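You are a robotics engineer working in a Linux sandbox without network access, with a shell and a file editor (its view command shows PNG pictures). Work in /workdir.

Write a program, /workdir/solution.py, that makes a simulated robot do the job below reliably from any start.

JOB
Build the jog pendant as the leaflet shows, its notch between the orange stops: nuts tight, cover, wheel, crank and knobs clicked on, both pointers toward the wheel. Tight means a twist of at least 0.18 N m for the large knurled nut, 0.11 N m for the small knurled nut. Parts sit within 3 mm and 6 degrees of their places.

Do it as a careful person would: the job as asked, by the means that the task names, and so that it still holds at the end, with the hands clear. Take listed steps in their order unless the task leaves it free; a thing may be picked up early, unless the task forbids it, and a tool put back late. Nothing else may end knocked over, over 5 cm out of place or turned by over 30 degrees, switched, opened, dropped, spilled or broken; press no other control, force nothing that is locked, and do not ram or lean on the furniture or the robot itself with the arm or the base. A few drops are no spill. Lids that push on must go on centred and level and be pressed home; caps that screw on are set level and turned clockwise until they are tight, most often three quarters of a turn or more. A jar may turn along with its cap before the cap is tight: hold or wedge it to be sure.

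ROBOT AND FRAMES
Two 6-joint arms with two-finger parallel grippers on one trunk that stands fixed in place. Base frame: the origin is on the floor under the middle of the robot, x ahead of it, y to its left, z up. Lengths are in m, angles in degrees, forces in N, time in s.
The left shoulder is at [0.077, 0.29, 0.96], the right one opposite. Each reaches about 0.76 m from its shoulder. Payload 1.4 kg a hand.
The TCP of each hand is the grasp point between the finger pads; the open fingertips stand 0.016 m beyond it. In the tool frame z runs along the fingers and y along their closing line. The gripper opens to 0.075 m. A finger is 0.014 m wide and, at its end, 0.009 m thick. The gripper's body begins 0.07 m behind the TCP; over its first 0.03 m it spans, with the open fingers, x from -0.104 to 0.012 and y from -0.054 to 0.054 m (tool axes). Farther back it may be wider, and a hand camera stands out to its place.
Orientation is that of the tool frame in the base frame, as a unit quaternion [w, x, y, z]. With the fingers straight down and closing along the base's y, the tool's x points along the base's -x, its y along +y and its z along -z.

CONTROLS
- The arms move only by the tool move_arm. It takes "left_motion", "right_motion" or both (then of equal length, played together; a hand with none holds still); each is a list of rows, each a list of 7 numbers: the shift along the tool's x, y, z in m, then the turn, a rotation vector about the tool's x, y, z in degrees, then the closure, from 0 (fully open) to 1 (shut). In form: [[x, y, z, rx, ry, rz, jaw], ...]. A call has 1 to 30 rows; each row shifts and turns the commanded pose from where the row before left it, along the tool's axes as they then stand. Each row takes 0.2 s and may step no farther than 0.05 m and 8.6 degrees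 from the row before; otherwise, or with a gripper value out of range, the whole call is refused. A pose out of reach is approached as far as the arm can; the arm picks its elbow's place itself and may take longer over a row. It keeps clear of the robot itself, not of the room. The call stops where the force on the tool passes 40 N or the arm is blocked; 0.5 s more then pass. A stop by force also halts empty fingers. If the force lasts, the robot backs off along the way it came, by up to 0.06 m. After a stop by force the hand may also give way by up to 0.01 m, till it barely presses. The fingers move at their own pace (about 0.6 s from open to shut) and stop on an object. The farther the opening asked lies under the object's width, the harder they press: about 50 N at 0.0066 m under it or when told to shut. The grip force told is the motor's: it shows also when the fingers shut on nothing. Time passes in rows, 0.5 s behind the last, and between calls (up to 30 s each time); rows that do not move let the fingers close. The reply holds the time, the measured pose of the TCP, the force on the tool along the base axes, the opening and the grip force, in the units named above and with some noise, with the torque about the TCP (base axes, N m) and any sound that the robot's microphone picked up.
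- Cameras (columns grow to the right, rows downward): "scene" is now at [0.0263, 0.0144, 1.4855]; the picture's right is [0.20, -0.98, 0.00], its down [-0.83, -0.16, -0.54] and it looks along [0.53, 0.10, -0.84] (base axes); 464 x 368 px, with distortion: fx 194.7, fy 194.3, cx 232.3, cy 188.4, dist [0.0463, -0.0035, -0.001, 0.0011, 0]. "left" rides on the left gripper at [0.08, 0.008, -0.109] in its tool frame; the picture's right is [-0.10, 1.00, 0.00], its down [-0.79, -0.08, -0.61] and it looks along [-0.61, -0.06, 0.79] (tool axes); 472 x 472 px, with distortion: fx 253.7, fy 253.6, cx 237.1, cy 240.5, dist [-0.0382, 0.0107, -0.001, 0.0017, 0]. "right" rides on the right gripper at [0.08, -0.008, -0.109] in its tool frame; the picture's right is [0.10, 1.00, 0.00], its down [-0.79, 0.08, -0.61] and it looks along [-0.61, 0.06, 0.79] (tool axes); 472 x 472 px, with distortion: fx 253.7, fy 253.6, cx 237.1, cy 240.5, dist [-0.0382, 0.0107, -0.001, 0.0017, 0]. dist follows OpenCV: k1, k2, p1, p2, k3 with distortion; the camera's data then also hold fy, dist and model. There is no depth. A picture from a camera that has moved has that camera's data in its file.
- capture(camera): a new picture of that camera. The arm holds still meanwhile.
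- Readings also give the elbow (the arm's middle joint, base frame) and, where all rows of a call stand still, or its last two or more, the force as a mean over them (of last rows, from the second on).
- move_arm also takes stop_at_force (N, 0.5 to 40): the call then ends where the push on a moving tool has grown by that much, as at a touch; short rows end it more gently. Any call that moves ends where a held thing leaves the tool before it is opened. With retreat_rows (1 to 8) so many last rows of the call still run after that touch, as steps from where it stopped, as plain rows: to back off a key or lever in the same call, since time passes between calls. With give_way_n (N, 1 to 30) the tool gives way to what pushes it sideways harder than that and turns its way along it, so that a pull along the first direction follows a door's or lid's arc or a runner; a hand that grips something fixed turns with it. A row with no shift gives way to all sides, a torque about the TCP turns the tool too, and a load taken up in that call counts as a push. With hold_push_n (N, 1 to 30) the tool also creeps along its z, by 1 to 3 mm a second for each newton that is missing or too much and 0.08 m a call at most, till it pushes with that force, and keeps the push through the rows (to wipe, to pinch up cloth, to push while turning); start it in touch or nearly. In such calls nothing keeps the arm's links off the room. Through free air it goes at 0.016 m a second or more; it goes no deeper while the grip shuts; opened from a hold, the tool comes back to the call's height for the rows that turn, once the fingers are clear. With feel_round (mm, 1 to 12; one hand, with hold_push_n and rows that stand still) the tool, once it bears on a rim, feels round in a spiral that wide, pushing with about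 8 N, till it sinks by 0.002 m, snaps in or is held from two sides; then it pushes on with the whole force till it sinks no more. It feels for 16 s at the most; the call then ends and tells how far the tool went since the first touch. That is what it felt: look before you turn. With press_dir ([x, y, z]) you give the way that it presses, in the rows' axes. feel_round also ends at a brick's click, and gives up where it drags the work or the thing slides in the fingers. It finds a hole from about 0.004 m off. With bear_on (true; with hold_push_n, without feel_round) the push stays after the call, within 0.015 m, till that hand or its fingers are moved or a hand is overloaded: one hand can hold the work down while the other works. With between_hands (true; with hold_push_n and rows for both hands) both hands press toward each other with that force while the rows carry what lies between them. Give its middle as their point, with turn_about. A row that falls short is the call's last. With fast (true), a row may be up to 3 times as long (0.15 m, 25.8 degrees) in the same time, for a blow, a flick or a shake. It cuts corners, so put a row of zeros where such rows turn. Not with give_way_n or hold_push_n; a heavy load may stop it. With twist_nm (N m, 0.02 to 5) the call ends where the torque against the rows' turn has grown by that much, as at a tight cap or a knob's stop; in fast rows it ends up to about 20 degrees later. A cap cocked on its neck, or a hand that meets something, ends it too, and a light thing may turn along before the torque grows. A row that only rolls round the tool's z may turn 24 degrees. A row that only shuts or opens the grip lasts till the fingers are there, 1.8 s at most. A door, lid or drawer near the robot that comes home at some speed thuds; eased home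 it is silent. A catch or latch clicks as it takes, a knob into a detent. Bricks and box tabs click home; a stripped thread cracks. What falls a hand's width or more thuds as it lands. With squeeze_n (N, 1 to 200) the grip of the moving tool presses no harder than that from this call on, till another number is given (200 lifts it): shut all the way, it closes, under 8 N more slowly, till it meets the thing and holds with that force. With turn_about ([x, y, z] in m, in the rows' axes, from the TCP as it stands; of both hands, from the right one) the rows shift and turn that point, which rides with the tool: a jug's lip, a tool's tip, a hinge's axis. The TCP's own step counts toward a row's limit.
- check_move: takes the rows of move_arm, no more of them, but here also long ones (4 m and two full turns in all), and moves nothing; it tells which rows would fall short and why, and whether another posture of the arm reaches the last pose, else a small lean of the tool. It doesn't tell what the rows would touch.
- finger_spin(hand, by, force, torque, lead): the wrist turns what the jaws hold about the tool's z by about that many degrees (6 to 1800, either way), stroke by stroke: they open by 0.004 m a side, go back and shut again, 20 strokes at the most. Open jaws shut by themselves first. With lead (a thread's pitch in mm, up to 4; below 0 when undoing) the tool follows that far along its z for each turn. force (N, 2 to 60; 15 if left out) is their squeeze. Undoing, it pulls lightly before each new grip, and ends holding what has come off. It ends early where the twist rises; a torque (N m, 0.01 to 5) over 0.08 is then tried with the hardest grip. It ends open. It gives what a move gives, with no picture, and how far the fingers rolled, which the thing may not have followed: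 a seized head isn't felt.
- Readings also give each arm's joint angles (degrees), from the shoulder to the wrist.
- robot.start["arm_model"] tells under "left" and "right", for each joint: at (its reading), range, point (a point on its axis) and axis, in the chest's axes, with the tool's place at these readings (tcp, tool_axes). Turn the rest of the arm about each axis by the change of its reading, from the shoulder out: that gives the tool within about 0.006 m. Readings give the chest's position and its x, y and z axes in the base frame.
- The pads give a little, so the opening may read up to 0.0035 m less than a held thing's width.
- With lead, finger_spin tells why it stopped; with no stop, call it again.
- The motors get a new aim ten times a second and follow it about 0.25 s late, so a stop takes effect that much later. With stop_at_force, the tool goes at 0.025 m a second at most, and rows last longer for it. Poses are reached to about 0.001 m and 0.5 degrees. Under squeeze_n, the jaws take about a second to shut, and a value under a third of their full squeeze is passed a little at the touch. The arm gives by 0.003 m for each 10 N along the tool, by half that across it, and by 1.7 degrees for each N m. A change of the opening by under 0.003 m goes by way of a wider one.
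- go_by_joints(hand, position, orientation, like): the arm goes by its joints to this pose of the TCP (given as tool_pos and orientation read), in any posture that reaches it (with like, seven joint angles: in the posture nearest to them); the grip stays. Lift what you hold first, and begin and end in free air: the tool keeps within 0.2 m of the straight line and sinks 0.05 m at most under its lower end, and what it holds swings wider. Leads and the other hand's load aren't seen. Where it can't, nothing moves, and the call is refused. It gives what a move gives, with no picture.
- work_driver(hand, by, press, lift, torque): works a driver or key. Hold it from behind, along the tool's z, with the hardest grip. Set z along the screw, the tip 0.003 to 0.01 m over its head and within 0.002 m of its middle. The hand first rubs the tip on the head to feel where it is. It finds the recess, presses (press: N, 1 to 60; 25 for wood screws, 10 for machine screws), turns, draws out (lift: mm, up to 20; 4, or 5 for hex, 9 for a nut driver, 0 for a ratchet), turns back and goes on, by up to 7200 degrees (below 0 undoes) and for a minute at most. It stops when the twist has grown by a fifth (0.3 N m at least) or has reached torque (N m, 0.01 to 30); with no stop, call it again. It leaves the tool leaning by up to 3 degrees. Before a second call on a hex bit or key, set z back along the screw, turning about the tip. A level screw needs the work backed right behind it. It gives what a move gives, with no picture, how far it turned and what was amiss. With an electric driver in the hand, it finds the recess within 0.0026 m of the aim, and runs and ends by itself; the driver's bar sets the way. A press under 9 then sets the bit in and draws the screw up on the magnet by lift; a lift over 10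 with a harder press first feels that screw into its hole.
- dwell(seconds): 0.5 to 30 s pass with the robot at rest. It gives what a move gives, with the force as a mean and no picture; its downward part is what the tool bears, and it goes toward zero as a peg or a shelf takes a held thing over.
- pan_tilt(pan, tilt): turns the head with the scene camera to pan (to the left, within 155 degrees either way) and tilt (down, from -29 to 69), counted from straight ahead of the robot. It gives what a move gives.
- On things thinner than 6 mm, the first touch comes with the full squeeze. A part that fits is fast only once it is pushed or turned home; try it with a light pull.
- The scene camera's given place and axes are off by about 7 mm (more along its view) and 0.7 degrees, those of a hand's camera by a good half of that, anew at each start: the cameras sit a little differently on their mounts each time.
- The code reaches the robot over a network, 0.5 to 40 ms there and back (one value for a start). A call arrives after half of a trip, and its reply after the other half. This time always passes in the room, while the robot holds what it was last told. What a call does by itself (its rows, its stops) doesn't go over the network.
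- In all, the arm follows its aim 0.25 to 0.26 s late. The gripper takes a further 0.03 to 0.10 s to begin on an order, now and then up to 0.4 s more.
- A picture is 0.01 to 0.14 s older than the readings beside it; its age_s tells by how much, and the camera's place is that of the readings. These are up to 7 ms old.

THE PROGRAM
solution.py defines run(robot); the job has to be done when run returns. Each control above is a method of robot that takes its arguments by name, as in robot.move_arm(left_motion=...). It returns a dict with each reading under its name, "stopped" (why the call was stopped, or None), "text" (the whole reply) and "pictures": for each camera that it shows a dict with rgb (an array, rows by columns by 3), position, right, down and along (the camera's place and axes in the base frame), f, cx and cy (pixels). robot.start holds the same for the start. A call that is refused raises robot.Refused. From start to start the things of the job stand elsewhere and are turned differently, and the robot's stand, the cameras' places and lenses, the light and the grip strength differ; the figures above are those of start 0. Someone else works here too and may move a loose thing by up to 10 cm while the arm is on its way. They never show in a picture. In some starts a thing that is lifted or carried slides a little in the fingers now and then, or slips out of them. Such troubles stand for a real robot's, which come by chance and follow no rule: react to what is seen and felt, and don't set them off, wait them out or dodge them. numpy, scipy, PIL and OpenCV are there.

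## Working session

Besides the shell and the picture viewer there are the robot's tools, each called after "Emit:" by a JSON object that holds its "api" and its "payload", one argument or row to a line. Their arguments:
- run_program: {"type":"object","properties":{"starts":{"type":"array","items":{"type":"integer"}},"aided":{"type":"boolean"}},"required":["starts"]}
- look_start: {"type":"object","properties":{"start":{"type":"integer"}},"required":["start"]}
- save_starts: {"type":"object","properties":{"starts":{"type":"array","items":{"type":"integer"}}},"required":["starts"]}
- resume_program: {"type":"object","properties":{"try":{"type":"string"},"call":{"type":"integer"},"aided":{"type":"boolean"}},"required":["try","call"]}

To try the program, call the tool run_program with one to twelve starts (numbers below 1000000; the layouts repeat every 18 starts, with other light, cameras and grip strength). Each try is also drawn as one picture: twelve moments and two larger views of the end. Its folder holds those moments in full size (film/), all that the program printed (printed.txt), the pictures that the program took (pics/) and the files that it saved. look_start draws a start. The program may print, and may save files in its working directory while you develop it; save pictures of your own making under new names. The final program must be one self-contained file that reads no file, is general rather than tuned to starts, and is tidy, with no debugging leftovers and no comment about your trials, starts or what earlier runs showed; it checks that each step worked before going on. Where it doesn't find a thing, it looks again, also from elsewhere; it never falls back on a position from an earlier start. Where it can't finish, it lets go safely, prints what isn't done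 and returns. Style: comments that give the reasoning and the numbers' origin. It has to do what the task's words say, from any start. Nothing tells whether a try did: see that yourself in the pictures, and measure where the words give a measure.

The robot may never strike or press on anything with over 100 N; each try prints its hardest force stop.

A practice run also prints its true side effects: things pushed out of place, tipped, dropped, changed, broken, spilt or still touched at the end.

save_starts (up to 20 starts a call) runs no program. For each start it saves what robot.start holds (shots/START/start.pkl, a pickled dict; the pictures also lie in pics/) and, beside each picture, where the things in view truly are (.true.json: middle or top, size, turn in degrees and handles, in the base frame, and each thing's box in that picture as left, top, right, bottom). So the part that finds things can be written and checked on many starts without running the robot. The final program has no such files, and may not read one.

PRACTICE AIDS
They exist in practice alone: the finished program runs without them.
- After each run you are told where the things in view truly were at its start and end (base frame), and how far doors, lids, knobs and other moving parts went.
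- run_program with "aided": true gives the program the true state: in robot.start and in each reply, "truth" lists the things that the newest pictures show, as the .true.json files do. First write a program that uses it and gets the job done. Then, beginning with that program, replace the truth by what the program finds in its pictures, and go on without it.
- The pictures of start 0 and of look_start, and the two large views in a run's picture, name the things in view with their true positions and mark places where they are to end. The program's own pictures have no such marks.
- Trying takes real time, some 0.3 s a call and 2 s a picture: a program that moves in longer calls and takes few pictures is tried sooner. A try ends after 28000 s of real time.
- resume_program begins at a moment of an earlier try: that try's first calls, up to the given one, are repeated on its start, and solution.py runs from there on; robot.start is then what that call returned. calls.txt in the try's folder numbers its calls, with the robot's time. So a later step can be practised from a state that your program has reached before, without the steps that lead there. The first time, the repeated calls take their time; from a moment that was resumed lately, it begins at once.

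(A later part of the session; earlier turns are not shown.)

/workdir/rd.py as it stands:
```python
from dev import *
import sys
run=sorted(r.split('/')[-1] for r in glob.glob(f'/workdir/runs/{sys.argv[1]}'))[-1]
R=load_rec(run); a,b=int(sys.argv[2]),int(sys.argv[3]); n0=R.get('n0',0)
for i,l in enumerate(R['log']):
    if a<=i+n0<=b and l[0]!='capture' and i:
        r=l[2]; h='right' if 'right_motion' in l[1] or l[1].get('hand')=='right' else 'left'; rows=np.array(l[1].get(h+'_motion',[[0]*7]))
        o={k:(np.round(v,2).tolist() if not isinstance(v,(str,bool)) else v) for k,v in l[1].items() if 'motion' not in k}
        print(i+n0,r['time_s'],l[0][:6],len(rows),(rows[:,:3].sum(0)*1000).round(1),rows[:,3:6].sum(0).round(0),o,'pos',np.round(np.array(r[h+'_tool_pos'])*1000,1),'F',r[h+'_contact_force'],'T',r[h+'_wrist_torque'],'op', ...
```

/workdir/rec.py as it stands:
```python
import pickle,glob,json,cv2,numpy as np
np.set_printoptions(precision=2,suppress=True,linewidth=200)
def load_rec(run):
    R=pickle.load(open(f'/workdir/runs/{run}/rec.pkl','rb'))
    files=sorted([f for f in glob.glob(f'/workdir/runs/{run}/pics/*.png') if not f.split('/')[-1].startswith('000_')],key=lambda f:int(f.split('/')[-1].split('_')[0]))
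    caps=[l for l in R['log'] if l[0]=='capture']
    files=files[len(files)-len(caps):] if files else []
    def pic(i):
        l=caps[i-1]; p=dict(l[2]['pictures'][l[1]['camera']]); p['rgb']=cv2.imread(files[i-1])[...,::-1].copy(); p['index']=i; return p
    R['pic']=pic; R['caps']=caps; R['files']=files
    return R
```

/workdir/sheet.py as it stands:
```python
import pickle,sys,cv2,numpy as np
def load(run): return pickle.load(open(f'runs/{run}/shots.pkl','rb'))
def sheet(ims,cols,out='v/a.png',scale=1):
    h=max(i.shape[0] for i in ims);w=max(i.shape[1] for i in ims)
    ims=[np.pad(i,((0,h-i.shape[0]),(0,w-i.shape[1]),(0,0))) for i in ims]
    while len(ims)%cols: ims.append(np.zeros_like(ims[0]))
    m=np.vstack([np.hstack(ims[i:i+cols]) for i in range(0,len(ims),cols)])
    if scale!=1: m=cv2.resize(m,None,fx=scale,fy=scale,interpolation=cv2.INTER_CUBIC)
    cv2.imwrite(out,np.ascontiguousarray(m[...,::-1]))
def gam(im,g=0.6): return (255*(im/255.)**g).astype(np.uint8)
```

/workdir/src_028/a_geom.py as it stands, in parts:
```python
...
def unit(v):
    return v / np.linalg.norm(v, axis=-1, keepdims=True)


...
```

```bash
cd /workdir; cat src/d_view.py; cat show.py z.py cmp.py q12.py
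```

```text
# ---------------------------------------------------------------------------
# Pictures, and fitting shapes to their edges.
# ---------------------------------------------------------------------------

# Ranges of log brightness, greenness and warmth against the mat's, which takes out light and colour cast.
COLOURS = {
    "mat": ((-0.7, 0.4), (-0.035, 0.05), (-0.08, 0.08)),
    "black": ((-9, -0.65), (-0.2, -0.05), (-0.2, 0.15)),
    "slate": ((-0.95, -0.25), (-0.16, -0.07), (-0.06, 0.03)),
    "grey": ((-0.7, 0.0), (-0.16, -0.07), (-0.06, 0.03)),
    "metal": ((-0.75, 9), (-0.18, -0.07), (-0.1, 0.16)),
    "mirror": ((-2.2, 9), (-0.18, -0.07), (-0.1, 0.18)),
    "pale": ((0.05, 9), (-0.18, -0.05), (-0.4, 0.2)),
    "green": ((-9, -0.2), (0.12, 9), (-0.6, 0.1)),
    "navy": ((-9, -0.35), (-0.2, 0.05), (-9, -0.35)),
    "blue": ((-0.45, 0.4), (-0.2, 0.1), (-9, -0.45)),
    "brass": ((-1.2, 9), (-0.06, 0.2), (0.25, 1.1)),
    "orange": ((-1.2, 0.4), (-0.35, 0.05), (0.9, 9)),
    "red": ((-9, 0.2), (-9, -0.22), (0.3, 9)),
}
COLOUR_SOFTNESS = (0.2, 0.03, 0.08)


def distinctness(slope, level):
    """Relative contrast, saturating, so that faint edges on black count and glints do not dominate."""
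    contrast = np.maximum(slope - 1.2, 0) / (level + 25)     # 1.2 grey levels a pixel is grain
    return contrast / (contrast + 0.08)


def sample(image, uv):
    return cv2.remap(image, np.float32(uv), None, cv2.INTER_LINEAR, borderMode=cv2.BORDER_REPLICATE)


class View:
    """A hand camera's picture, with the best known pose of the camera and of the gripper before it."""

    def __init__(self, picture, cam, gripper):
        self.f = vec(picture["f"], picture.get("fy", picture["f"]))
        self.centre = vec(picture["cx"], picture["cy"])
        self.dist = vec(*picture.get("dist", [0] * 5))
        self.image = cv2.GaussianBlur(picture["rgb"].astype(np.float32), (0, 0), 0.6)
        self.size = vec(*self.image.shape[1::-1])
        self.cam = cam
        self.gripper = gripper      # (shape, pose in the camera's frame), the two fingers first
        self.colours = {}
        self.anchored = False       # whether cam comes from the cradle in this very picture

    @property
    def slack(self):
        """Pixels by which it may disagree with another: the arm's readings are only good to a millimetre or two."""
        return 0.3 if self.anchored else 2.0

    @property
    def eye(self):
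        return self.cam[:3, 3]

    def pixels(self, points):
        p = (points - self.eye) @ self.cam[:3, :3]
        depth = np.maximum(p[..., 2], 1.0)
        x, y = p[..., 0] / depth, p[..., 1] / depth
        r2 = np.minimum(x * x + y * y, 4.0)
        k1, k2, p1, p2, k3 = self.dist
        gain = 1 + r2 * (k1 + r2 * (k2 + r2 * k3))
        return self.centre + self.f * np.stack([x * gain + 2 * p1 * x * y + p2 * (r2 + 2 * x * x),
                                                y * gain + 2 * p2 * x * y + p1 * (r2 + 2 * y * y)], -1)

    def rays(self, uv):
        flat = cv2.undistortPoints(np.float64((uv - self.centre) / self.f)[:, None], np.eye(3), self.dist)[:, 0]
        return np.c_[flat, np.ones(len(flat))] @ self.cam[:3, :3].T

    def clear(self):
        """1 where the gripper leaves the view free."""
        clear = np.ones(self.image.shape[:2], np.uint8)
        for shape, T in self.gripper:
            for corners in shape.hulls:
                outline = cv2.convexHull(self.pixels(apply(self.cam @ T, corners)).astype(np.int32))
                cv2.fillConvexPoly(clear, outline, 0)
        return cv2.erode(clear, np.ones((7, 7)))

    def tone(self):
        """Each pixel's log brightness, greenness and warmth, less the mat's."""
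        r, g, b = np.moveaxis(np.log(self.image + 4), -1, 0)
        tone = np.stack([np.log(self.image.mean(axis=-1) + 1), g - (r + b) / 2, r - b], -1)
        # The fingers are a known grey, which tells roughly how the mat must look; then the mat tells it itself.
        backs = [apply(self.cam @ T, [(5.8, side * (0.5 - z / 6), z) for z in range(-45, -10, 3)])
                 for side, (_, T) in zip((-1, 1), self.gripper)]
        mat = np.median(sample(tone, self.pixels(np.array(backs))).reshape(-1, 3), axis=0) + (1.1, 0.08, -0.04)
        pixels = tone[::3, ::3][self.clear[::3, ::3] > 0]
        for window in ((0.7, 0.045, 0.09), (0.5, 0.03, 0.04)):
            near = (np.abs(pixels - mat) < window).all(axis=1)
            if near.sum() > 300:
                mat = np.median(pixels[near], axis=0)
        return np.float16(tone - mat)

    def colour(self, name):
        """How well each pixel fits the named colour (0 to 255)."""
        if name not in self.colours:
            low, high = np.float32(COLOURS[name]).T
            if self.eye[2] < 185:       # this close, the hand shades what lies between the fingers
                low[0] -= 0.8
            outside = np.maximum(np.maximum(low - self.tone, self.tone - high), 0) / np.float32(COLOUR_SOFTNESS)
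            self.colours[name] = np.uint8(255 * np.clip(1 - outside, 0, 1).prod(axis=-1))
        return self.colours[name]

    def edge_maps(self):
        """For each of eight directions, how distinct an edge runs within about a pixel (0 to 255)."""
        gx, gy = (cv2.Sobel(self.image, cv2.CV_32F, *d) / 8 for d in ((1, 0), (0, 1)))
        xx, xy, yy = (gx * gx).sum(2), (gx * gy).sum(2), (gy * gy).sum(2)
        strength = distinctness(np.sqrt(xx + yy), self.image.mean(axis=2))
        maps = []
        for angle in np.arange(8) * np.pi / 8:
            c, s = float(np.cos(angle)), float(np.sin(angle))
            aligned = (c * c * xx + 2 * c * s * xy + s * s * yy) / (xx + yy + 1e-6)
            maps.append(cv2.blur(strength * np.square(np.square(aligned)), (3, 3)))
        return np.uint8(255 * np.array(maps))

    def sees(self, points, bodies=(), own=(), gripper=True):
        """Which points are in the picture and hidden by neither gripper, bodies nor their own shapes."""
        uv = self.pixels(points)
        seen = ((uv > 3) & (uv < self.size - 4)).all(axis=1)
        if not seen.any():
            return seen
        # The gripper is grown a little, since an edge next to its outline is blurred into that.
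        screens = [(s, T, -0.08) for s, T in own] + [(s, T, -0.25) for s, T in bodies]
        if gripper and not sample(self.clear, uv[None, seen]).all():
            screens += [(s, self.cam @ T, 0.8) for s, T in self.gripper]
        for shape, T, grow in screens:
            seen[seen] = ~shape.hides((points[seen] - T[:3, 3]) @ T[:3, :3], (self.eye - T[:3, 3]) @ T[:3, :3], grow)
        return seen

    def edges(self, own, bodies=(), gripper=True):
        """The visible edge points of the (shape, pose) pairs in own, their pixels and normals."""
        points, tangents = [], []
        for shape, T in own:
            p, t = shape.edges_from((self.eye - T[:3, 3]) @ T[:3, :3])
            points.append(apply(T, p))
            tangents.append(t @ T[:3, :3].T)
        points, tangents = np.vstack(points), np.vstack(tangents)
        side_on = np.abs((tangents * unit(points - self.eye)).sum(axis=1)) < 0.98
        keep = side_on & self.sees(points, bodies, own, gripper)
        points, tangents = points[keep], tangents[keep]
        uv = self.pixels(points)
        along = unit(self.pixels(points + 0.1 * tangents) - uv + 1e-12)
        return points, uv, along[:, ::-1] * (-1, 1)

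    def steps(self, uv, normals, reach):
        """Where the picture has a step along each normal, and how distinct it is (0 to 1)."""
        offsets = np.arange(-reach - 1, reach + 1.01, 0.5)
        across = uv[:, None] + offsets[None, :, None] * normals[:, None]
        left, middle, right = (sample(self.image, across + k * (normals[:, ::-1] * (1, -1))[:, None])
                               for k in (-1.2, 0, 1.2))
        profile = (left + middle + right) / 3
        slope = np.linalg.norm(profile[:, 2:] - profile[:, :-2], axis=2)
        a, b, c = slope[:, :-2], slope[:, 1:-1], slope[:, 2:]
        peak = (b >= a) & (b > c)
        at = offsets[2:-2] + 0.25 * peak * (a - c) / np.minimum(a - 2 * b + c, -1e-6)
        askew = np.linalg.norm(right - left, axis=2)[:, 2:-2] / 2.4 / (b + 1e-6)     # the step runs another way
        return at, peak * distinctness(b, profile[:, 2:-2].mean(axis=2)) / (1 + (askew / 0.5) ** 4)


def spread(*sd, axes=None):
    """The information matrix of a pose with these standard deviations along and about the axes."""
    R = np.kron(np.eye(2), np.eye(3) if axes is None else axes[:3, :3])
    return R @ np.diag(1 / np.square(sd)) @ R.T


class Fit:
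    """A fitted pose T, the share of its edges that were found, and the pictures' information on it."""

    def __init__(self, T, support=0.0, count=0, information=np.zeros((6, 6))):
        self.T, self.support, self.count, self.information = T, support, count, information
        self.quality = 0.0      # the support, less what the colours and other things say against it
        self.slip = 0.0         # how far the pictures had to be shifted to agree

    @property
    def plausible(self):
        """Good enough for a thing that is expected there; seen at a glancing angle, its colours may not show."""
        return self.quality > 0.26 or self.support > 0.45


def fit_edges(views, members, T, prior, bodies=(), reach=4.0, mean=None, gripper=True):
    """Move the rigid group of (shape, pose in the group) from T until its edges lie on the pictures'.

    Each edge point is drawn to the steps near it, within a range that shrinks from reach to a pixel.
    The prior (an information matrix) ties the pose to mean, which is T unless given. The pose is that
    in the first view; the others may shift by their slack.
    """
    mean, slips = T if mean is None else mean, np.zeros((len(views), 2))
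    if len(members) == 1 and members[0][0].round:
        prior = prior + 1e4 * np.outer(*[np.r_[0, 0, 0, T[:3, 2]]] * 2)
    slacks = np.array([max(view.slack, views[0].slack) for view in views])
    for search in [reach / 2 ** k for k in range(4) if reach / 2 ** k > 3] + [3.0]:
        tracks = []
        for k, view in enumerate(views):
            points, uv, normals = view.edges([(s, T @ M) for s, M in members], bodies, gripper)
            if len(points) >= 6:
                pull = np.column_stack([((view.pixels(points + 0.01 * e) - uv) * normals).sum(1) / 0.01
                                        for e in (X, Y, Z)])
                tracks.append((k, apply(inv(T), points), uv + slips[k], normals, pull,
                               *view.steps(uv + slips[k], normals, search)))
        if not tracks:
            return Fit(T)
        for sigma in np.geomspace(search / 2, max(0.7, search / 4), 5):
            H, g, found, slip_steps = np.zeros((6, 6)), np.zeros(6), [], []
            for k, local, uv, normals, pull, at, strength in tracks:
                points = apply(T, local)
                off = at - ((views[k].pixels(points) + slips[k] - uv) * normals).sum(1)[:, None]
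                share = strength * np.exp(-0.5 * (off / sigma) ** 2)
                total = share.sum(1)
                found.append(total / (total + 0.25))
                # Neighbouring points err together, so each counts for 2 px rather than its own 0.4.
                J = np.c_[pull, np.radians(cross(points - T[:3, 3], pull)), normals]
                A, b = (J.T * found[-1]) @ J, J.T @ (found[-1] * (share * off).sum(1) / (total + 1e-9))
                stiffness = 1 / slacks[k] ** 2 if k else 1e6
                give = np.linalg.inv(A[6:, 6:] + stiffness * np.eye(2))
                slip_steps.append((k, give @ (b[6:] - stiffness * slips[k]), give @ A[6:, :6]))
                H += A[:6, :6] - A[:6, 6:] @ slip_steps[-1][2]
                g += b[:6] - A[:6, 6:] @ slip_steps[-1][1]
            step = np.linalg.solve(H + prior, g - prior @ gap(T, mean))
            T = nudged(T, step)
            for k, own, coupled in slip_steps:
                slips[k] += own - coupled @ step
    found = np.concatenate(found)
    fit = Fit(T, found.sum() / (len(found) + 4), len(found), H)
    fit.slip = np.square(slips / np.maximum(slacks, 2)[:, None]).sum()
    return fit
from dev import *
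import sys
# show.py run mode ids..   mode: f full, c crop x3 near fingers, m medium; append n = no edges
run,mode=sys.argv[1:3]; ids=[int(x) for x in sys.argv[3:]]
run=sorted(_r.split('/')[-1] for _r in glob.glob(f'/workdir/runs/{run}'))[-1]
o=dict(f=dict(cols=3),s=dict(cols=4,scale=.75),c=dict(cols=3,crop=(155,130,320,290),scale=3),m=dict(cols=2,crop=(95,40,380,300),scale=2.4),t=dict(cols=4,crop=(175,150,300,275),scale=3))[mode[0]]
show(run,ids,edges='n' not in mode,**o)
# z.py RUN name scale half ids : zoomed crops round the estimate of a kind (nearest to the picture centre), with and without edges
from dev import *
import sys
run,name,scale,half=sys.argv[1],sys.argv[2],float(sys.argv[3]),int(sys.argv[4]); R=load_rec(run); ims=[]
for edges in (0,1):
  for i in map(int,sys.argv[5:]):
    v=getview(R,i); Ts=[T for n,T in v.named if n==name]; k=KN[name]
    T=min(Ts,key=lambda T:np.linalg.norm(v.pixels(apply(T,k.middle))-(237,215))); c=v.pixels(apply(T,k.middle)).round().astype(int)
    im=cv2.resize(gam(v.rgb,.7),None,fx=scale,fy=scale,interpolation=cv2.INTER_CUBIC)
    if edges:
        for u in v.edges([(k.shape,T)])[1]: cv2.circle(im,tuple(np.round(((u+.5)*scale-.5)*8).astype(int)),6,(255,0,255),-1,cv2.LINE_AA,3)
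    p=int(300*scale); im=np.pad(im,((p,p),(p,p),(0,0))); s=int(half*scale); x,y=np.clip(c*scale+p,s,im.shape[0]-s).astype(int)
    im=np.ascontiguousarray(im[y-s:y+s,x-s:x+s][::-1,::-1]); cv2.putText(im,str(i),(4,16),0,.55,(255,255,0),2); ims.append(im)
sheet(ims,len(ims)//2)
# cmp.py RUN name from to : estimate vs truth per view
from dev import *
import sys
def cradle_of(R):
    for l in R['log']:
        for t in l[2].get('truth',[]):
            if 'cradle' in t['name']: return pose(np.r_[np.array(t['centre'][:2])*1000,740])
def rows(R,name,a=0,b=9999):
    C=cradle_of(R); k=[n for n,kk in NAMES.items() if kk.name==name][0]
    for i in sorted(R['views']):
        if a<=i<=b:
            tr=[t for t in R['caps'][i-1][2].get('truth',[]) if t['name']==k]
            for n,T in R['views'][i]['things']:
                if n==name:
                    c=KN[n].shape.corners; mid=apply(T,(c.min(0)*[1,1,0]+c.max(0))/2)
                    for t in tr:
                        p=apply(inv(C),np.array(t['centre'])*1000)
                        if np.linalg.norm(p-mid)<12: yield i,p,mid-p,wrap(t['yaw']+90),wrap(yaw_of(T)-t['yaw']-90),t['tilt'],tilt_of(T)
if __name__=='__main__':
    R=load_rec(sys.argv[1]); last=None
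    for r in rows(R,sys.argv[2],int(sys.argv[3]),int(sys.argv[4])):
        print('#%d'%r[0],r[1].round(),'err',r[2].round(1),'yaw %d err %.1f tilt %d/%.1f'%r[3:])
# true hold changes (slides) : q12.py pattern
from cmp import *
import re
for d in sorted(glob.glob('/workdir/runs/'+sys.argv[1])):
    run=d.split('/')[-1]; R=load_rec(run); C=cradle_of(R); L=open(d+'/log.txt').read().split('\n')
    if C is None: continue
    last=None; name=None; anch={}
    for k,l in enumerate(L):
        m=re.search(r'(errand|relay) (.*?) (left|right)',l)
        if m: name=m.group(2); last=None
        m=re.search(r'hold .* #(\d+)',l)
        if not m: continue
        i=int(m.group(1)); V=R['views'][i]; tool=V['cam']@V['gripper'][2]; tip=apply(tool,Z*10)
        anch=any('look l' in x or 'look r' in x for x in L[k-2:k]) and 'off=[0.0 ' not in L[k-2] and 'off=[-0.0 ' not in L[k-2]
        tr=[t for t in R['caps'][i-1][2].get('truth',[]) if t['name'] in NAMES and NAMES[t['name']].grips and NAMES[t['name']].name.split()[-1]==name.split()[-1]]
        tr=[(np.linalg.norm(apply(inv(C),np.array(t['centre'])*1000)-tip),t) for t in tr]
        if not tr or not anch: continue
        dist,t=min(tr,key=lambda x:x[0])
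        if dist>45: continue
        p=apply(inv(tool)@inv(C),np.array(t['centre'])*1000); kind=NAMES[t['name']]; c=kind.shape.corners
        est=min([apply(inv(tool)@T,(c.min(0)*[1,1,0]+c.max(0))/2) for n,T in V['things'] if n==kind.name],key=lambda e:np.linalg.norm(e-p))
        if last is not None and np.linalg.norm(p-last[0])>2.6: print(run[4:],name,l.split()[0],'#%d->%d'%(last[1],i),'move',(p-last[0]).round(1),'down',(tool[:3,:3].T@-Z).round(1),'tilt',last[2],t['tilt'],'esterr',(est-p).round(1))
        last=(p,i,t['tilt'])
```

```bash
cd /workdir; ./ev 028_start4 | tail -50
```

```text
980 seated small nut 0.66 [0.1 0.5 0 1.7 -1.7 0] [-9.7 0.5 48.5]  #359
982 right hand out of reach, approached as far as the arm can: row 13 (row 13: joint 4 at its end (1 is at the shoulder)
983 TROUBLE the right arm was stopped: out of reach
1079 stopped in row 10 (left hand): the torque grew by the amount asked
1084 stopped in row 5 (left hand): the torque grew by the amount asked
1090 seated small nut 0.62 [0.3 0.3 0.1 -1.1 -4.1 0] [-9.4 0.4 45.6]  #386
1100 found e nut 0.66 | missing board rest
1106 errand large nut right 1.81 yaw 10.62 lean 20 open 39.10
1132 TROUBLE the fingers did not get the large nut properly
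1139 errand large nut right 1.85 yaw -18.82 lean 20 open 39.10
1196 seated large nut 0.61 [-0.7 0.5 -0.2 0.7 -0.1 0] [46.0 0.1 54.2]  #426
1290 stopped in row 12 (left hand): the torque grew by the amount asked
1295 stopped in row 12 (left hand): the torque grew by the amount asked
1301 seated large nut 0.58 [-0.2 0.5 -0.5 -0.5 -1.4 0] [46.5 0.1 50.8]  #450
1317 stopped in row 3 (left hand): the torque grew by the amount asked
1323 stopped in row 3 (left hand): the torque grew by the amount asked
1329 stopped in row 3 (left hand): the torque grew by the amount asked
1335 stopped in row 4 (left hand): the torque grew by the amount asked
1341 stopped in row 4 (left hand): the torque grew by the amount asked
1362 stopped in row 10 (left hand): the torque grew by the amount asked
1369 stopped in row 10 (left hand): the torque grew by the amount asked
1375 seated large nut 0.60 [-0.2 0.4 -0.5 -0.6 -1.2 0] [46.5 0.2 50.9]  #475
1380 errand wheel right 2.84 yaw -70.70 lean 0 open 59.60
1397 stopped in row 2 (right hand): the force on the tool passed its limit at 40 N 
1397 TROUBLE the right arm was stopped: stopped in row 2 (right hand): the force on the tool passed its limit at 40 N 
1398 stopped in row 1 (right hand): the force on the tool passed its limit at 40 N 
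1401 stopped in row 3 (right hand): the force on the tool passed its limit at 40 N 
1401 TROUBLE the right arm was stopped: stopped in row 3 (right hand): the force on the tool passed its limit at 40 N 
1404 stopped in row 9 (right hand): the force on the tool passed its limit at 40 N 
1404 TROUBLE the right arm was stopped: stopped in row 9 (right hand): the force on the tool passed its limit at 40 N 
1407 stopped in row 10 (right hand): the force on the tool passed its limit at 40 N 
1407 TROUBLE the right arm was stopped: stopped in row 10 (right hand): the force on the tool passed its limit at 40 N 
1410 stopped in row 8 (right hand): the force on the tool passed its limit at 40 N 
1410 TROUBLE the right arm was stopped: stopped in row 8 (right hand): the force on the tool passed its limit at 40 N 
1413 stopped in row 8 (right hand): the force on the tool passed its limit at 40 N 
1413 TROUBLE the right arm was stopped: stopped in row 8 (right hand): the force on the tool passed its limit at 40 N 
1416 stopped in row 10 (right hand): the force on the tool passed its limit at 40 N 
1416 TROUBLE the right arm was stopped: stopped in row 10 (right hand): the force on the tool passed its limit at 40 N 
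1419 stopped in row 8 (right hand): the force on the tool passed its limit at 40 N 
1419 TROUBLE the right arm was stopped: stopped in row 8 (right hand): the force on the tool passed its limit at 40 N 
1422 stopped in row 10 (right hand): the force on the tool passed its limit at 40 N 
1422 TROUBLE the right arm was stopped: stopped in row 10 (right hand): the force on the tool passed its limit at 40 N 
1425 stopped in row 7 (right hand): the force on the tool passed its limit at 40 N 
1425 TROUBLE the right arm was stopped: stopped in row 7 (right hand): the force on the tool passed its limit at 40 N 
1428 stopped in row 9 (right hand): the force on the tool passed its limit at 40 N 
1428 TROUBLE the right arm was stopped: stopped in row 9 (right hand): the force on the tool passed its limit at 40 N 
1431 stopped in row 8 (right hand): the force on the tool passed its limit at 40 N 
1431 TROUBLE the right arm was stopped: stopped in row 8 (right hand): the force on the tool passed its limit at 40 N 
1434 stopped in row 7 (right hand): the force on the tool passed its limit at 40 N 
1434 TROUBLE the right arm was stopped: stopped in row 7 (right hand): the force on the tool passed its limit at 40 N 
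```

```bash
cd /workdir; W=170 ./lg 028_start4 1376 1402; python3 rd.py 028_start4 1390 1402; grep -n "1397\|1398" runs/028_start4/calls.txt | cut -c1-200 | head; ls runs/028_start4/pics | tail -3
```

```text
1380 2021s inspect hand wheel 0.46 [1.7 -0.2 1.7 0 -0.3 1.5] tilt 0.44 [116.4 -241.0 9.6] #477
1380 2021s trued hand wheel [-0.5]
1380 2021s direct 2.84
1380 2021s errand wheel right 2.84 yaw -70.70 lean 0.00 open 59.60
1383 2028s refit hand wheel 0.63 [116.5 -244.2 -0.5] q=0.63 n=215 #478
1383 2028s descend 28 [-3.6 -1.8 -2.6 -0.6 0.6 -0.9]
1385 2030s refit hand wheel 0.67 [115.3 -244.3 -1.9] q=0.67 n=214 #479
1385 2030s descend 20 [-0.4 -0.1 -1.5 -0.1 0.1 0.1]
1390 2035s refit hand wheel 0.64 [116.1 -244.3 -4.0] q=0.64 n=214 #480
1390 2035s down [-0.8 -0.2 0.8 -0.1 0 -0.2] tips -4.55 3.90
1391 2037s grip 44.00 45.60
1392 2037s hold 0.65 0.00 [0.5 0 -0.1 0.2 0.6 -0.0] open 44.00 #481
1392 2037s trued hand wheel [-0.1]
1394 2040s hold 0.64 0.00 [0 0 0 0.1 -0.1 -0.2] open 44.00 #482
1394 2040s trued hand wheel [-0.0]
1397 2046s >> move_arm stopped in row 2 (right hand): the force on the tool passed its limit at 40 N (the readings are from after the stop); the commanded pose is now the
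1397 2046s TROUBLE the right arm was stopped: stopped in row 2 (right hand): the force on the tool passed its limit at 40 N (the readings are from after the stop); the co
1398 2047s >> move_arm stopped in row 1 (right hand): the force on the tool passed its limit at 40 N (the readings are from after the stop); the commanded pose is now the
1401 2057s >> move_arm stopped in row 3 (right hand): the force on the tool passed its limit at 40 N (the readings are from after the stop); the commanded pose is now the
1401 2057s TROUBLE the right arm was stopped: stopped in row 3 (right hand): the force on the tool passed its limit at 40 N (the readings are from after the stop); the co
1391 2036.7 move_a 1 [0. 0. 0.] [0. 0. 0.] {} pos [ 571.5 -205.6  760.7] F [-2.6, -0.3, 4.0] T [-0.08, 0.09, 0.01] op 0.044 
1393 2039.8 move_a 8 [ -0.9   2.2 -18.8] [-0. -0.  0.] {} pos [ 575.7 -204.1  773.4] F [6.9, 1.1, -0.8] T [0.07, 0.01, 0.03] op 0.044 
1395 2042.3 move_a 7 [ -4.3  14.5 -84.4] [-0.  0. -0.] {} pos [ 577.  -206.8  856.8] F [-6.8, -0.3, -2.0] T [0.0, -0.04, -0.02] op 0.044 
1396 2045.6 move_a 14 [268.7  -0.5  -6.7] [-1.  3.  3.] {} pos [536.5  72.3 882. ] F [-18.1, -13.2, -4.6] T [0.4, -0.68, 0.08] op 0.044 
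1397 2046.4 move_a 6 [-11.4 -46.6  11.2] [10. -4. -0.] {} pos [539.4  73.5 888.7] F [-20.2, -14.5, -5.7] T [-0.03, 0.04, 0.04] op 0.044 stopped in row 2 (right hand): the force on the tool passed its limit at 40 N (the readings are from after the stop); the commanded pose is now the measured one
1398 2047.4 move_a 1 [0. 0. 0.] [0. 0. 0.] {'squeeze_n': 200} pos [232.9 302.7 947.6] F [1.2, -0.1, 0.0] T [0.02, 0.03, -0.04] op 0.0409 stopped in row 1 (right hand): the force on the tool passed its limit at 40 N (the readings are from after the stop); the commanded pose is now the measured one
1399 2051.7 move_a 19 [-12.3 -29.6  33.7] [ 7. -2.  0.] {} pos [513.2  53.1 837.5] F [-0.8, -0.3, 6.9] T [-0.13, 0.23, 0.0] op 0.044 
1400 2054.3 move_a 10 [  1.8   5.6 -24.5] [-0.  0.  0.] {} pos [522.2  60.3 849.5] F [-21.2, -14.6, -0.1] T [0.27, -0.41, 0.06] op 0.044 
1401 2057.0 move_a 5 [ 0.6 -0.6  7.8] [0. 1. 0.] {} pos [518.9  57.5 831.7] F [10.3, 6.2, 0.0] T [-0.03, 0.01, 0.03] op 0.044 stopped in row 3 (right hand): the force on the tool passed its limit at 40 N (the readings are from after the stop); the commanded pose is now the measured one
1402 2058.5 move_a 1 [0. 0. 0.] [0. 0. 0.] {'squeeze_n': 200} pos [233.  302.8 947.4] F [-0.7, 0.0, -0.3] T [0.0, -0.01, 0.0] op 0.0495 
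983:983 1397.2 s go_by_joints
984:984 1398.1 s move_arm
1397:1397 2046.4 s move_arm
1398:1398 2047.4 s move_arm
995_right.png
997_right.json
997_right.png
```

```bash
cd /workdir; python3 - <<'E'
from dev import *
R=load_rec('028_start4')
for i in [1395,1396,1397,1399,1400,1401,1403,1404,1406,1407,1409,1410]:
    n,k,r=R['log'][i]
    print(i,r['right_joint angles'],r['right_elbow'],r['right_tool_pos'],r['right_contact_force'],r['left_contact_force'], [l for l in r['text'].split('\n') if 'stop' in l or 'lean' in l][:2] if i<1398 else '')
print(R['log'][0][2]['arm_model']['right']['range'])
print(R['log'][1397][2]['text'])
E
ls runs/028_start4/film; cat runs/028_start4/printed.txt | tail
```

```text
1395 [5.9, 61.0, 0.0, 40.9, 71.1, 90.7, 77.8] [0.3075, -0.2749, 1.091] [0.577, -0.2068, 0.8568] [-6.8, -0.3, -2.0] [1.3, 0.2, 1.4] ['stops so far: 10, the hardest at 40 N']
1396 [34.5, 68.2, 0.0, 24.7, 68.5, 91.3, 109.7] [0.2799, -0.1501, 1.0544] [0.5365, 0.0723, 0.882] [-18.1, -13.2, -4.6] [-0.1, -0.5, -0.8] ['stops so far: 10, the hardest at 40 N']
1397 [34.2, 65.5, 0.0, 29.1, 65.3, 90.6, 109.5] [0.276, -0.1544, 1.0676] [0.5394, 0.0735, 0.8887] [-20.2, -14.5, -5.7] [-1.0, 0.2, -0.7] ['stops so far: 11, the hardest at 40 N', 'stopped in row 2 (right hand): the force on the tool passed its limit at 40 N (the readings are from after the stop); the commanded pose is now the measured one']
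1399 [33.7, 65.2, 0.0, 38.6, 64.9, 89.3, 109.5] [0.2755, -0.1585, 1.072] [0.5132, 0.0531, 0.8375] [-0.8, -0.3, 6.9] [0.8, 0.0, 0.3] 
1400 [33.8, 68.4, 0.0, 30.0, 68.4, 89.6, 109.5] [0.2823, -0.151, 1.0583] [0.5222, 0.0603, 0.8495] [-21.2, -14.6, -0.1] [-1.0, 0.5, -0.7] 
1401 [33.7, 69.9, 0.0, 30.8, 68.0, 89.5, 109.5] [0.2844, -0.1521, 1.0516] [0.5189, 0.0575, 0.8317] [10.3, 6.2, 0.0] [0.8, 0.0, -0.2] 
1403 [33.7, 68.2, 0.0, 31.1, 67.6, 89.4, 109.4] [0.2796, -0.1523, 1.0598] [0.5244, 0.059, 0.8486] [3.7, 2.5, -0.2] [-1.0, 0.2, -0.8] 
1404 [33.6, 67.8, 0.0, 31.3, 68.3, 89.5, 109.4] [0.2786, -0.1529, 1.0599] [0.522, 0.0575, 0.8486] [8.6, 6.6, 0.0] [0.5, -0.3, -0.2] 
1406 [33.6, 66.7, 0.0, 32.9, 67.9, 89.4, 109.4] [0.2792, -0.155, 1.0639] [0.5205, 0.057, 0.8524] [-7.2, -4.1, -1.0] [-0.6, -0.4, -0.3] 
1407 [33.8, 66.9, 0.0, 31.6, 67.6, 89.5, 109.5] [0.2796, -0.1539, 1.0656] [0.5236, 0.0612, 0.8581] [9.8, 6.4, 1.3] [0.2, -0.5, -0.2] 
1409 [33.6, 67.3, 0.0, 32.4, 68.1, 89.5, 109.4] [0.2805, -0.1523, 1.0631] [0.5195, 0.0571, 0.8485] [4.2, 3.3, -0.4] [0.2, 0.5, -0.3] 
1410 [33.6, 67.8, 0.0, 30.7, 67.7, 89.6, 109.4] [0.2798, -0.1501, 1.0584] [0.5267, 0.0594, 0.8535] [6.7, 4.2, -1.0] [0.2, -1.2, -0.5] 
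[[-148.0, 173.0], [-88.0, 118.0], [0.0, 0.0], [2.0, 175.0], [-88.0, 88.0], [2.0, 178.0], [-118.0, 118.0]]
time_s: 2046.4
left_tool_pos: [0.2329, 0.3029, 0.9476]
left_orientation: [0.008, 0.002, 1.0, 0.002]
left_contact_force: [-1.0, 0.2, -0.7]
left_wrist_torque: [0.0, -0.01, 0.0]
left_opening: 0.0333
left_gripper_force: 0.1
left_joint angles: [-0.8, -12.5, 0.0, 122.9, 68.6, 90.1, -1.1]
left_elbow: [0.0219, 0.3004, 1.2211]
right_tool_pos: [0.5394, 0.0735, 0.8887]
right_orientation: [0.059, 0.602, 0.779, 0.165]
right_contact_force: [-20.2, -14.5, -5.7]
right_wrist_torque: [-0.03, 0.04, 0.04]
right_opening: 0.044
right_gripper_force: 59.0
right_joint angles: [34.2, 65.5, 0.0, 29.1, 65.3, 90.6, 109.5]
right_elbow: [0.276, -0.1544, 1.0676]
right joints allow a turn about the tool's z of: [0.0, 0.0]
chest position: [-0.0011, -0.0005, 0.9605]
chest axes: [[1.0, 0.0, 0.0001], [0.0, 1.0, 0.0], [-0.0001, 0.0, 1.0]]
head pan, tilt: [12.7, 50.3]
stops so far: 11, the hardest at 40 N
stopped in row 2 (right hand): the force on the tool passed its limit at 40 N (the readings are from after the stop); the commanded pose is now the measured one
00_0s.png
01_55s.png
02_109s.png
03_200s.png
04_318s.png
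05_490s.png
06_753s.png
07_930s.png
08_1148s.png
09_1411s.png
10_1740s.png
11_2135s.png
Stopped, because the right arm was stopped: stopped in row 8 (right hand): the force on the tool passed its limit at 40 N (the readings are from after the stop); the commanded pose is now the measured one.
Not done: wheel, near knob, far knob, crank.
real 2144 cpu 232
```

View /workdir/runs/028_start4/film.png

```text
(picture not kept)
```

```bash
cd /workdir; cat > q13.py <<'E'
from dev import *
import collections
rows=[]
for d in sorted(glob.glob('/workdir/runs/02[4-8]*')):
    run=d.split('/')[-1]
    try: R=load_rec(run)
    except Exception as e: continue
    st=[]; per=collections.defaultdict(list)
    for i,(n,k,r) in enumerate(R['log']):
        if n!='move_arm': continue
        side='left' if 'left_motion' in k else 'right'
        q=r[side+'_joint angles']; F=np.array(r[side+'_contact_force']); p=np.array(r[side+'_tool_pos']); b=unit(p[:2]-(0.06,0.3 if side=='left' else -0.3))
        if r['stopped'] and 'passed' in r['stopped']: st.append((i,side[0],round(q[3])))
        if p[2]>0.83: per[side[0],int(min(q[3],70)//10)].append(abs(F[:2]@b))
    print(run,st[:6],len(st)); print('   ',' '.join(f"{k[0]}{k[1]}0:{np.percentile(v,95):.0f}({len(v)})" for k,v in sorted(per.items()) if k[1]<6))
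E
python3 q13.py
```

```text
024_start5 [] 0
    r20:6(1) r30:8(5) r50:3(1)
025_start5 [] 0
    
026_start5 [(905, 'l', 103)] 1
    l20:6(4) l40:6(5) l50:10(7) r20:10(6) r30:4(2) r40:5(1) r50:11(10)
027_start0 [] 0
    l20:10(11) l30:12(26) l40:10(29) l50:9(20) r30:14(29) r40:12(14) r50:12(23)
027_start2 [] 0
    l40:10(2) l50:9(2) r30:5(2) r50:12(3)
027_start4 [] 0
    l10:2(1) l20:6(3) l30:5(3) l40:13(6) l50:7(11) r20:11(1) r40:11(11) r50:5(5)
027_start6 [] 0
    l30:9(3) l40:9(8) l50:11(17) r30:4(1) r40:12(7) r50:6(4)
027_start7 [] 0
    l20:11(8) l30:11(6) l40:13(9) l50:11(19) r20:12(5) r30:13(21) r40:10(12) r50:7(20)
027_start9 [] 0
    l30:11(10) l40:13(38) l50:13(13) r20:11(15) r30:12(7) r40:12(34) r50:13(5)
028_start0 [] 0
    l20:4(4) l30:13(19) l40:13(13) l50:8(8) r20:7(1) r30:12(1) r40:1(1) r50:10(21)
028_start10 [(720, 'l', 114)] 1
    l20:9(12) l30:7(11) l40:11(24) l50:11(23) r20:10(4) r30:14(5) r40:7(8) r50:10(9)
028_start11 [] 0
    l20:9(8) l30:8(6) l40:8(17) l50:10(7) r20:9(4) r30:12(7) r40:9(10) r50:11(6)
028_start2 [] 0
    l30:12(6) l40:11(6) l50:10(4) r30:3(2) r40:12(2) r50:6(5)
028_start4 [(81, 'r', 34), (84, 'r', 34), (511, 'r', 24), (874, 'r', 34), (878, 'r', 36), (881, 'r', 34)] 24
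    l10:1(2) l20:6(8) l30:9(5) l40:10(15) l50:10(18) r20:24(7) r30:15(50) r40:11(27) r50:9(39)
028_start9 [] 0
    l30:13(6) l40:7(2) l50:4(2) r20:6(3) r30:10(5) r40:12(88) r50:8(10)
```

```bash
cd /workdir; python3 - <<'E'
from dev import *
R=load_rec('028_start4')
for i in [80,81,82,83,84,85,510,511,512,873,874,877,878,880,881,884,885]:
    n,k,r=R['log'][i]
    if n!='move_arm': print(i,n); continue
    m=np.array(k.get('right_motion',k.get('left_motion')))
    print(i,'R' if 'right_motion' in k else 'L',len(m),(m[:,:3].sum(0)*1000).round(),m[:,3:6].sum(0).round(),np.round(r['right_joint angles']),r['right_tool_pos'],r['right_contact_force'],(r['stopped'] or '')[:18])
E
./ev 028_start4 0 990 | grep -v "torque grew" | cut -c1-110
```

```text
80 R 5 [13.  2.  4.] [-1.  3.  1.] [  5.  64.   0.  30.  65.  89. -12.] [0.609, -0.2573, 0.877] [-2.4, -0.5, -6.0] 
81 R 5 [ 14.   4. -25.] [-1.  4. -0.] [  5.  65.   0.  34.  64.  89. -12.] [0.5966, -0.2574, 0.8517] [-8.3, -1.1, -3.8] stopped in row 3 (
82 L 1 [0. 0. 0.] [0. 0. 0.] [  5.  65.   0.  34.  66.  89. -12.] [0.588, -0.2596, 0.8475] [-17.5, -1.8, -5.9] 
83 R 1 [0. 0. 0.] [0. 0. 0.] [  5.  65.   0.  34.  66.  89. -12.] [0.588, -0.2597, 0.8475] [-15.5, -0.8, -6.3] 
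84 R 5 [-4. 46.  3.] [-1.  2.  0.] [ 8. 65.  0. 34. 66. 89. -9.] [0.5847, -0.2255, 0.8469] [5.6, 0.4, -1.3] stopped in row 5 (
85 L 1 [0. 0. 0.] [0. 0. 0.] [ 8. 66.  0. 33. 67. 89. -9.] [0.5824, -0.227, 0.8424] [11.8, 2.2, -0.1] 
510 R 5 [ 5.  5. 11.] [-1.  1. -0.] [ 59.  73.   0.  22.  65.  81. -30.] [0.3476, 0.1897, 0.8351] [-7.8, -10.8, -3.7] 
511 R 5 [-20.  -8. -20.] [ 2. -4. -0.] [ 59.  74.   0.  24.  67.  80. -30.] [0.3414, 0.1775, 0.817] [-1.8, -3.3, -3.8] stopped in row 2 (
512 L 1 [0. 0. 0.] [0. 0. 0.] [ 59.  74.   0.  24.  67.  80. -30.] [0.3378, 0.1761, 0.8121] [-4.7, -8.4, -3.2] 
873 capture
874 R 5 [-3.  2.  1.] [-0. -0. -0.] [ 4. 74.  0. 34. 58. 94. 19.] [0.6026, -0.2609, 0.7707] [6.5, -0.2, 0.1] stopped in row 4 (
877 R 5 [ -1.  -2. -15.] [ 1.  1. -0.] [ 4. 72.  0. 36. 61. 95. 19.] [0.5876, -0.2622, 0.7799] [-38.7, -3.0, -2.0] 
878 R 5 [-12.   3.  -5.] [-1. -2.  0.] [ 4. 73.  0. 36. 61. 95. 19.] [0.5816, -0.265, 0.7698] [4.5, 0.5, -0.3] stopped in row 1 (
880 R 1 [0. 0. 0.] [0. 0. 0.] [ 4. 73.  0. 36. 61. 95. 19.] [0.5816, -0.265, 0.7676] [6.4, 0.4, -1.0] 
881 R 5 [ -6.   1. -29.] [-0. -0. -0.] [ 4. 72.  0. 34. 67. 95. 19.] [0.5685, -0.2652, 0.7829] [10.3, 0.6, -1.2] stopped in row 5 (
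884 R 8 [-45.  11. -68.] [ -4. -29.   0.] [  7.  39.   0.  83.  22. 101.  17.] [0.5926, -0.2572, 0.8728] [7.3, 1.3, -0.1] 
885 R 5 [ 7. -1.  6.] [ 0.  1. -0.] [  6.  39.   0.  84.  20. 101.  17.] [0.5961, -0.258, 0.8684] [3.2, 0.8, 1.8] 
81 stopped in row 3 (right hand): the force on the tool passed its limit at 40 N 
81 TROUBLE the right arm was stopped: stopped in row 3 (right hand): the force on the tool passed its limit at
84 stopped in row 5 (right hand): the force on the tool passed its limit at 40 N 
84 TROUBLE the right arm was stopped: stopped in row 5 (right hand): the force on the tool passed its limit at
116 found cover 0.72 block 0.68 ring 0.65 shell 0.64 board 0.64 knob 0.63 g peg 0.63 l nut 0.63 knob 0.59 code
123 errand shell left 0.08 yaw 3.10 lean 0 open 71.70
168 seated back shell 0.65 [0.4 0.5 0.2 0.6 0 0] [0.4 0.5 14.5]  #68
172 errand board left 0.29 yaw 4.71 lean 0 open 37.80
218 seated circuit board 0.63 [0 0.3 0.2 0 -0.4 -0.1] [6.9 0.4 21.8]  #90
222 errand near switch left 0.13 yaw 8.25 lean 0 open 33.80
268 seated rotary switch 0.60 [-0.8 0 0.4 0.2 2.3 -1.6] [-43.8 0.5 23.6]  #110
272 errand far switch left 0.79 yaw 42.20 lean 10 open 33.80
322 seated rotary switch 0.58 [-0.3 -0.4 1.0 0.3 0.5 0] [-9.2 0 24.2]  #131
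327 errand encoder left 0.52 yaw -29.96 lean 10 open 49
378 seated encoder 0.59 [0.3 -0.5 0.5 -1.3 -0.3 0] [47.3 -0.2 23.7]  #154
382 relay cable gland left 11.12 [-70.0 310.0 0] -90.00
415 errand gland left 1.76 yaw -89.51 lean 10 open 32.80
488 seated cable gland 0.57 [-0.1 0.4 -0.3 0.8 -3.9 0.5] [-84.3 0.3 18.8]  #195
493 relay front cover right 3.09 [-85.0 145.0 0] -90.00
511 stopped in row 2 (right hand): the force on the tool passed its limit at 40 N 
511 TROUBLE the right arm was stopped: stopped in row 2 (right hand): the force on the tool passed its limit a
531 errand cover left 1.10 yaw -119.73 lean 0 open 71.80
567 heard: snap
575 seated front cover 0.62 [0.1 0.2 -0.5 2.4 0.1 -0.1] [-0.2 0.9 31.9]  #226
580 errand ring right 1.84 yaw 15.02 lean 20 open 68.80
640 seated scale ring 0.64 [-0.1 0.7 0.5 0.2 -0.7 0] [46.5 0.9 45.9]  #253
644 errand near nut right 2.59 yaw 44.99 lean 10 open 36.30
685 seated small nut 0.50 [-0.1 0.1 1.5 4.2 -1.2 0] [-44.0 0.1 50.0]  #271
791 seated small nut 0.63 [0.7 0.3 -0.1 -1.4 -3.9 0] [-43.4 0.3 45.5]  #297
857 seated small nut 0.63 [0.5 0.1 0.4 -0.6 -3.4 0] [-43.6 0.5 45.9]  #321
864 errand far nut right 0.48 yaw -15.02 lean 10 open 36.30
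874 stopped in row 4 (right hand): the force on the tool passed its limit at 40 N 
874 TROUBLE the right arm was stopped: stopped in row 4 (right hand): the force on the tool passed its limit a
878 stopped in row 1 (right hand): the force on the tool passed its limit at 40 N 
878 TROUBLE the right arm was stopped: stopped in row 1 (right hand): the force on the tool passed its limit a
881 stopped in row 5 (right hand): the force on the tool passed its limit at 40 N 
881 TROUBLE the right arm was stopped: stopped in row 5 (right hand): the force on the tool passed its limit a
893 found l nut 0.52 | missing board rest
897 errand far nut right 1.68 yaw -90.03 lean 10 open 36.30
905 stopped in row 4 (right hand): the force on the tool passed its limit at 40 N 
905 TROUBLE the right arm was stopped: stopped in row 4 (right hand): the force on the tool passed its limit a
908 stopped in row 5 (right hand): the force on the tool passed its limit at 40 N 
908 TROUBLE the right arm was stopped: stopped in row 5 (right hand): the force on the tool passed its limit a
912 stopped in row 2 (right hand): the force on the tool passed its limit at 40 N 
912 TROUBLE the right arm was stopped: stopped in row 2 (right hand): the force on the tool passed its limit a
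916 stopped in row 5 (right hand): the force on the tool passed its limit at 40 N 
916 TROUBLE the right arm was stopped: stopped in row 5 (right hand): the force on the tool passed its limit a
924 errand far nut right 2.45 yaw -59.98 lean 20 open 36.30
980 seated small nut 0.66 [0.1 0.5 0 1.7 -1.7 0] [-9.7 0.5 48.5]  #359
982 right hand out of reach, approached as far as the arm can: row 13 (row 13: joint 4 at its end (1 is at the
983 TROUBLE the right arm was stopped: out of reach
```

```bash
cd /workdir; W=150 ./lg 028_start2 222 330 "refit\|offset\|trued" | head -90
```

```text
223 334s inspect rotary switch 0.41 [3.5 0.4 0.3 0 -0.2 -0.3] tilt 0.30 [193.6 -32.1 20.3] #94
223 334s direct 4.78
223 334s errand near switch left 4.78 yaw 22.87 lean 30.00 open 33.80
227 344s descend 28 [-0.4 2.5 -2.0 -0.6 0.7 -0.3]
229 345s descend 20 [-1.1 1.2 0.6 0 0.4 -0.3]
231 347s descend 20 [1.5 -1.5 5.4 0.3 -0.2 0.2]
233 349s descend 20 [-0.2 -1.2 -2.1 0.3 -0.1 0.3]
235 351s descend 20 [0.3 -1.5 3.9 0.2 -0.2 0.3]
237 354s descend 20 [-1.6 -1.2 -0.7 0.2 0.2 -0.1]
239 355s descend 20 [-1.6 -0.3 -2.2 -0.1 0.2 -0.4]
241 357s descend 20 [-1.2 -0.4 -0.4 -0.1 -0.2 -0.3]
249 363s down [2.1 -1.2 5.6 0.1 -0.6 -0.1] tips 3.51 0.10
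250 365s grip 18.50 19.80
251 365s hold 0.32 0.00 [-4.8 -0.1 1.4 -0.1 1.2 0.3] open 18.50 #107
253 367s hold 0.23 0.00 [-3.8 -0.1 2.0 0 0.3 0.1] open 18.50 #108
257 374s hold 0.28 0.25 [-3.4 0 2.0 -0.2 0.5 0.2] open 18.50 #109
257 374s descend 16.50 [-1.9 0.8 -1.6 0.2 0 -0.4]
259 376s hold 0.30 0.22 [3.9 0.1 -1.7 0.3 2.8 -0.4] open 18.50 #110
259 376s descend 11.50 [2.3 -1.9 4.2 0.1 0.3 0.4]
261 377s hold 0.31 0.26 [1.8 -0.1 0.4 0.1 8.0 -0.5] open 18.50 #111
261 377s descend 7.50 [2.4 -1.1 2.6 0 -0.1 0.0]
263 379s hold 0.26 0.22 [-2.9 0.1 0.6 0 -1.1 0.0] open 18.50 #112
263 379s descend 7.50 [1.8 0.7 0.5 0 0.1 -0.1]
265 382s hold 0.28 0.21 [4.1 0.3 -1.6 0.3 0.3 0.0] open 18.50 #113
265 382s descend 7.50 [1.7 0.7 0 0 0.1 -0.1]
267 384s hold 0.26 0.22 [2.6 0 0.0 0.4 3.5 -0.5] open 18.50 #114
267 384s descend 7.50 [1.1 1.0 -0.6 -0.1 0 -0.0]
269 386s hold 0.26 0.24 [2.5 0 0 0.2 4.9 -0.3] open 18.50 #115
269 386s descend 7.50 [-0.5 1.0 0.3 -0.1 0.4 0.3]
272 391s hold 0.28 0.26 [3.8 0.2 -1.7 0.3 2.4 -0.2] open 18.50 #116
272 391s landed near switch 0 [-3.7 2.3 -0.1 0.1 0.7 0.3] 6.00
277 398s hold 0.27 0.23 [-4.0 -0.1 1.6 -0.3 2.8 0.2] open 18.50 #117
277 398s landed near switch 1 [0.8 -0.1 1.9 -0.1 0.2 0.0] 5.20
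282 407s hold 0.26 0.20 [3.5 0.5 -2.0 -0.2 6.3 -0.3] open 18.50 #118
282 407s landed near switch 2 [1.3 -0.4 3.4 -0.3 0 0.1] 4.30
285 411s hold 0.21 0.20 [-0.4 0.1 0.6 0.2 1.1 -0.2] open 18.50 #119
285 411s shoved near switch [1.0 -0.3 3.6 -0.4 -0.1 0.4] 6.30
290 418s hold 0.23 0.22 [-2.7 -0.1 1.6 -0.1 -0.5 -0.1] open 18.50 #120
290 418s landed near switch 3 [0.3 0.2 1.3 -0.1 -0.1 0.1] 8.00
293 422s hold 0.23 0.21 [-2.9 -0.1 1.5 0 -1.4 -0.3] open 18.50 #121
293 422s shoved near switch [1.3 -0.1 3.6 -0.4 -0.5 1.0] 5.40
298 431s hold 0.23 0.22 [-3.7 0.1 1.8 -0.2 0.5 0.4] open 18.50 #122
298 431s landed near switch 4 [0.9 -0.6 1.8 0.3 0.1 0.5] 7.50
300 435s hold 0.25 0.23 [3.2 -0.1 -1.2 0.2 6.6 -0.3] open 18.50 #123
300 435s descend 12.50 [2.7 -1.0 1.2 -0.7 -0.6 0.2]
302 437s hold 0.26 0.23 [2.1 0 -0.3 0.1 9.3 -0.2] open 18.50 #124
302 437s descend 7.50 [-0.4 0.4 -0.4 0.3 0.3 -0.1]
305 441s hold 0.25 0.24 [-3.2 0 2.2 0 -1.7 -0.0] open 18.50 #125
305 441s landed near switch 5 [-3.5 1.0 0.9 0.7 1.1 -0.3] 7.10
308 445s hold 0.24 0.22 [-3.2 0 2.3 0.1 -2.4 -0.2] open 18.50 #126
308 445s shoved near switch [-5.9 0.9 1.0 0.8 2.2 -0.0] 4.80
316 458s seated rotary switch 0.32 [1.8 -0.3 0.7 -0.2 -1.8 -0.6] [-41.4 -0.4 23.9] [True, True] #128
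316 458s DONE near switch 0 
320 465s inspect rotary switch 0.34 [-1.3 0.7 1.3 -0.2 -0.5 87.5] tilt 0.50 [49.4 284.4 20.0] #130
320 465s direct 0.11
320 465s errand far switch left 0.11 yaw -25.08 lean 0.00 open 33.80
324 472s descend 28 [1.5 -1.7 -1.3 -0.4 1.1 1.8]
326 474s descend 20 [-0.1 -0.5 3.2 0 -0.6 0.9]
```

```bash
cd /workdir; python3 z.py 028_start2 "rotary switch" 2.6 48 94 106 107 109 116 128
```

```text
(no output)
```

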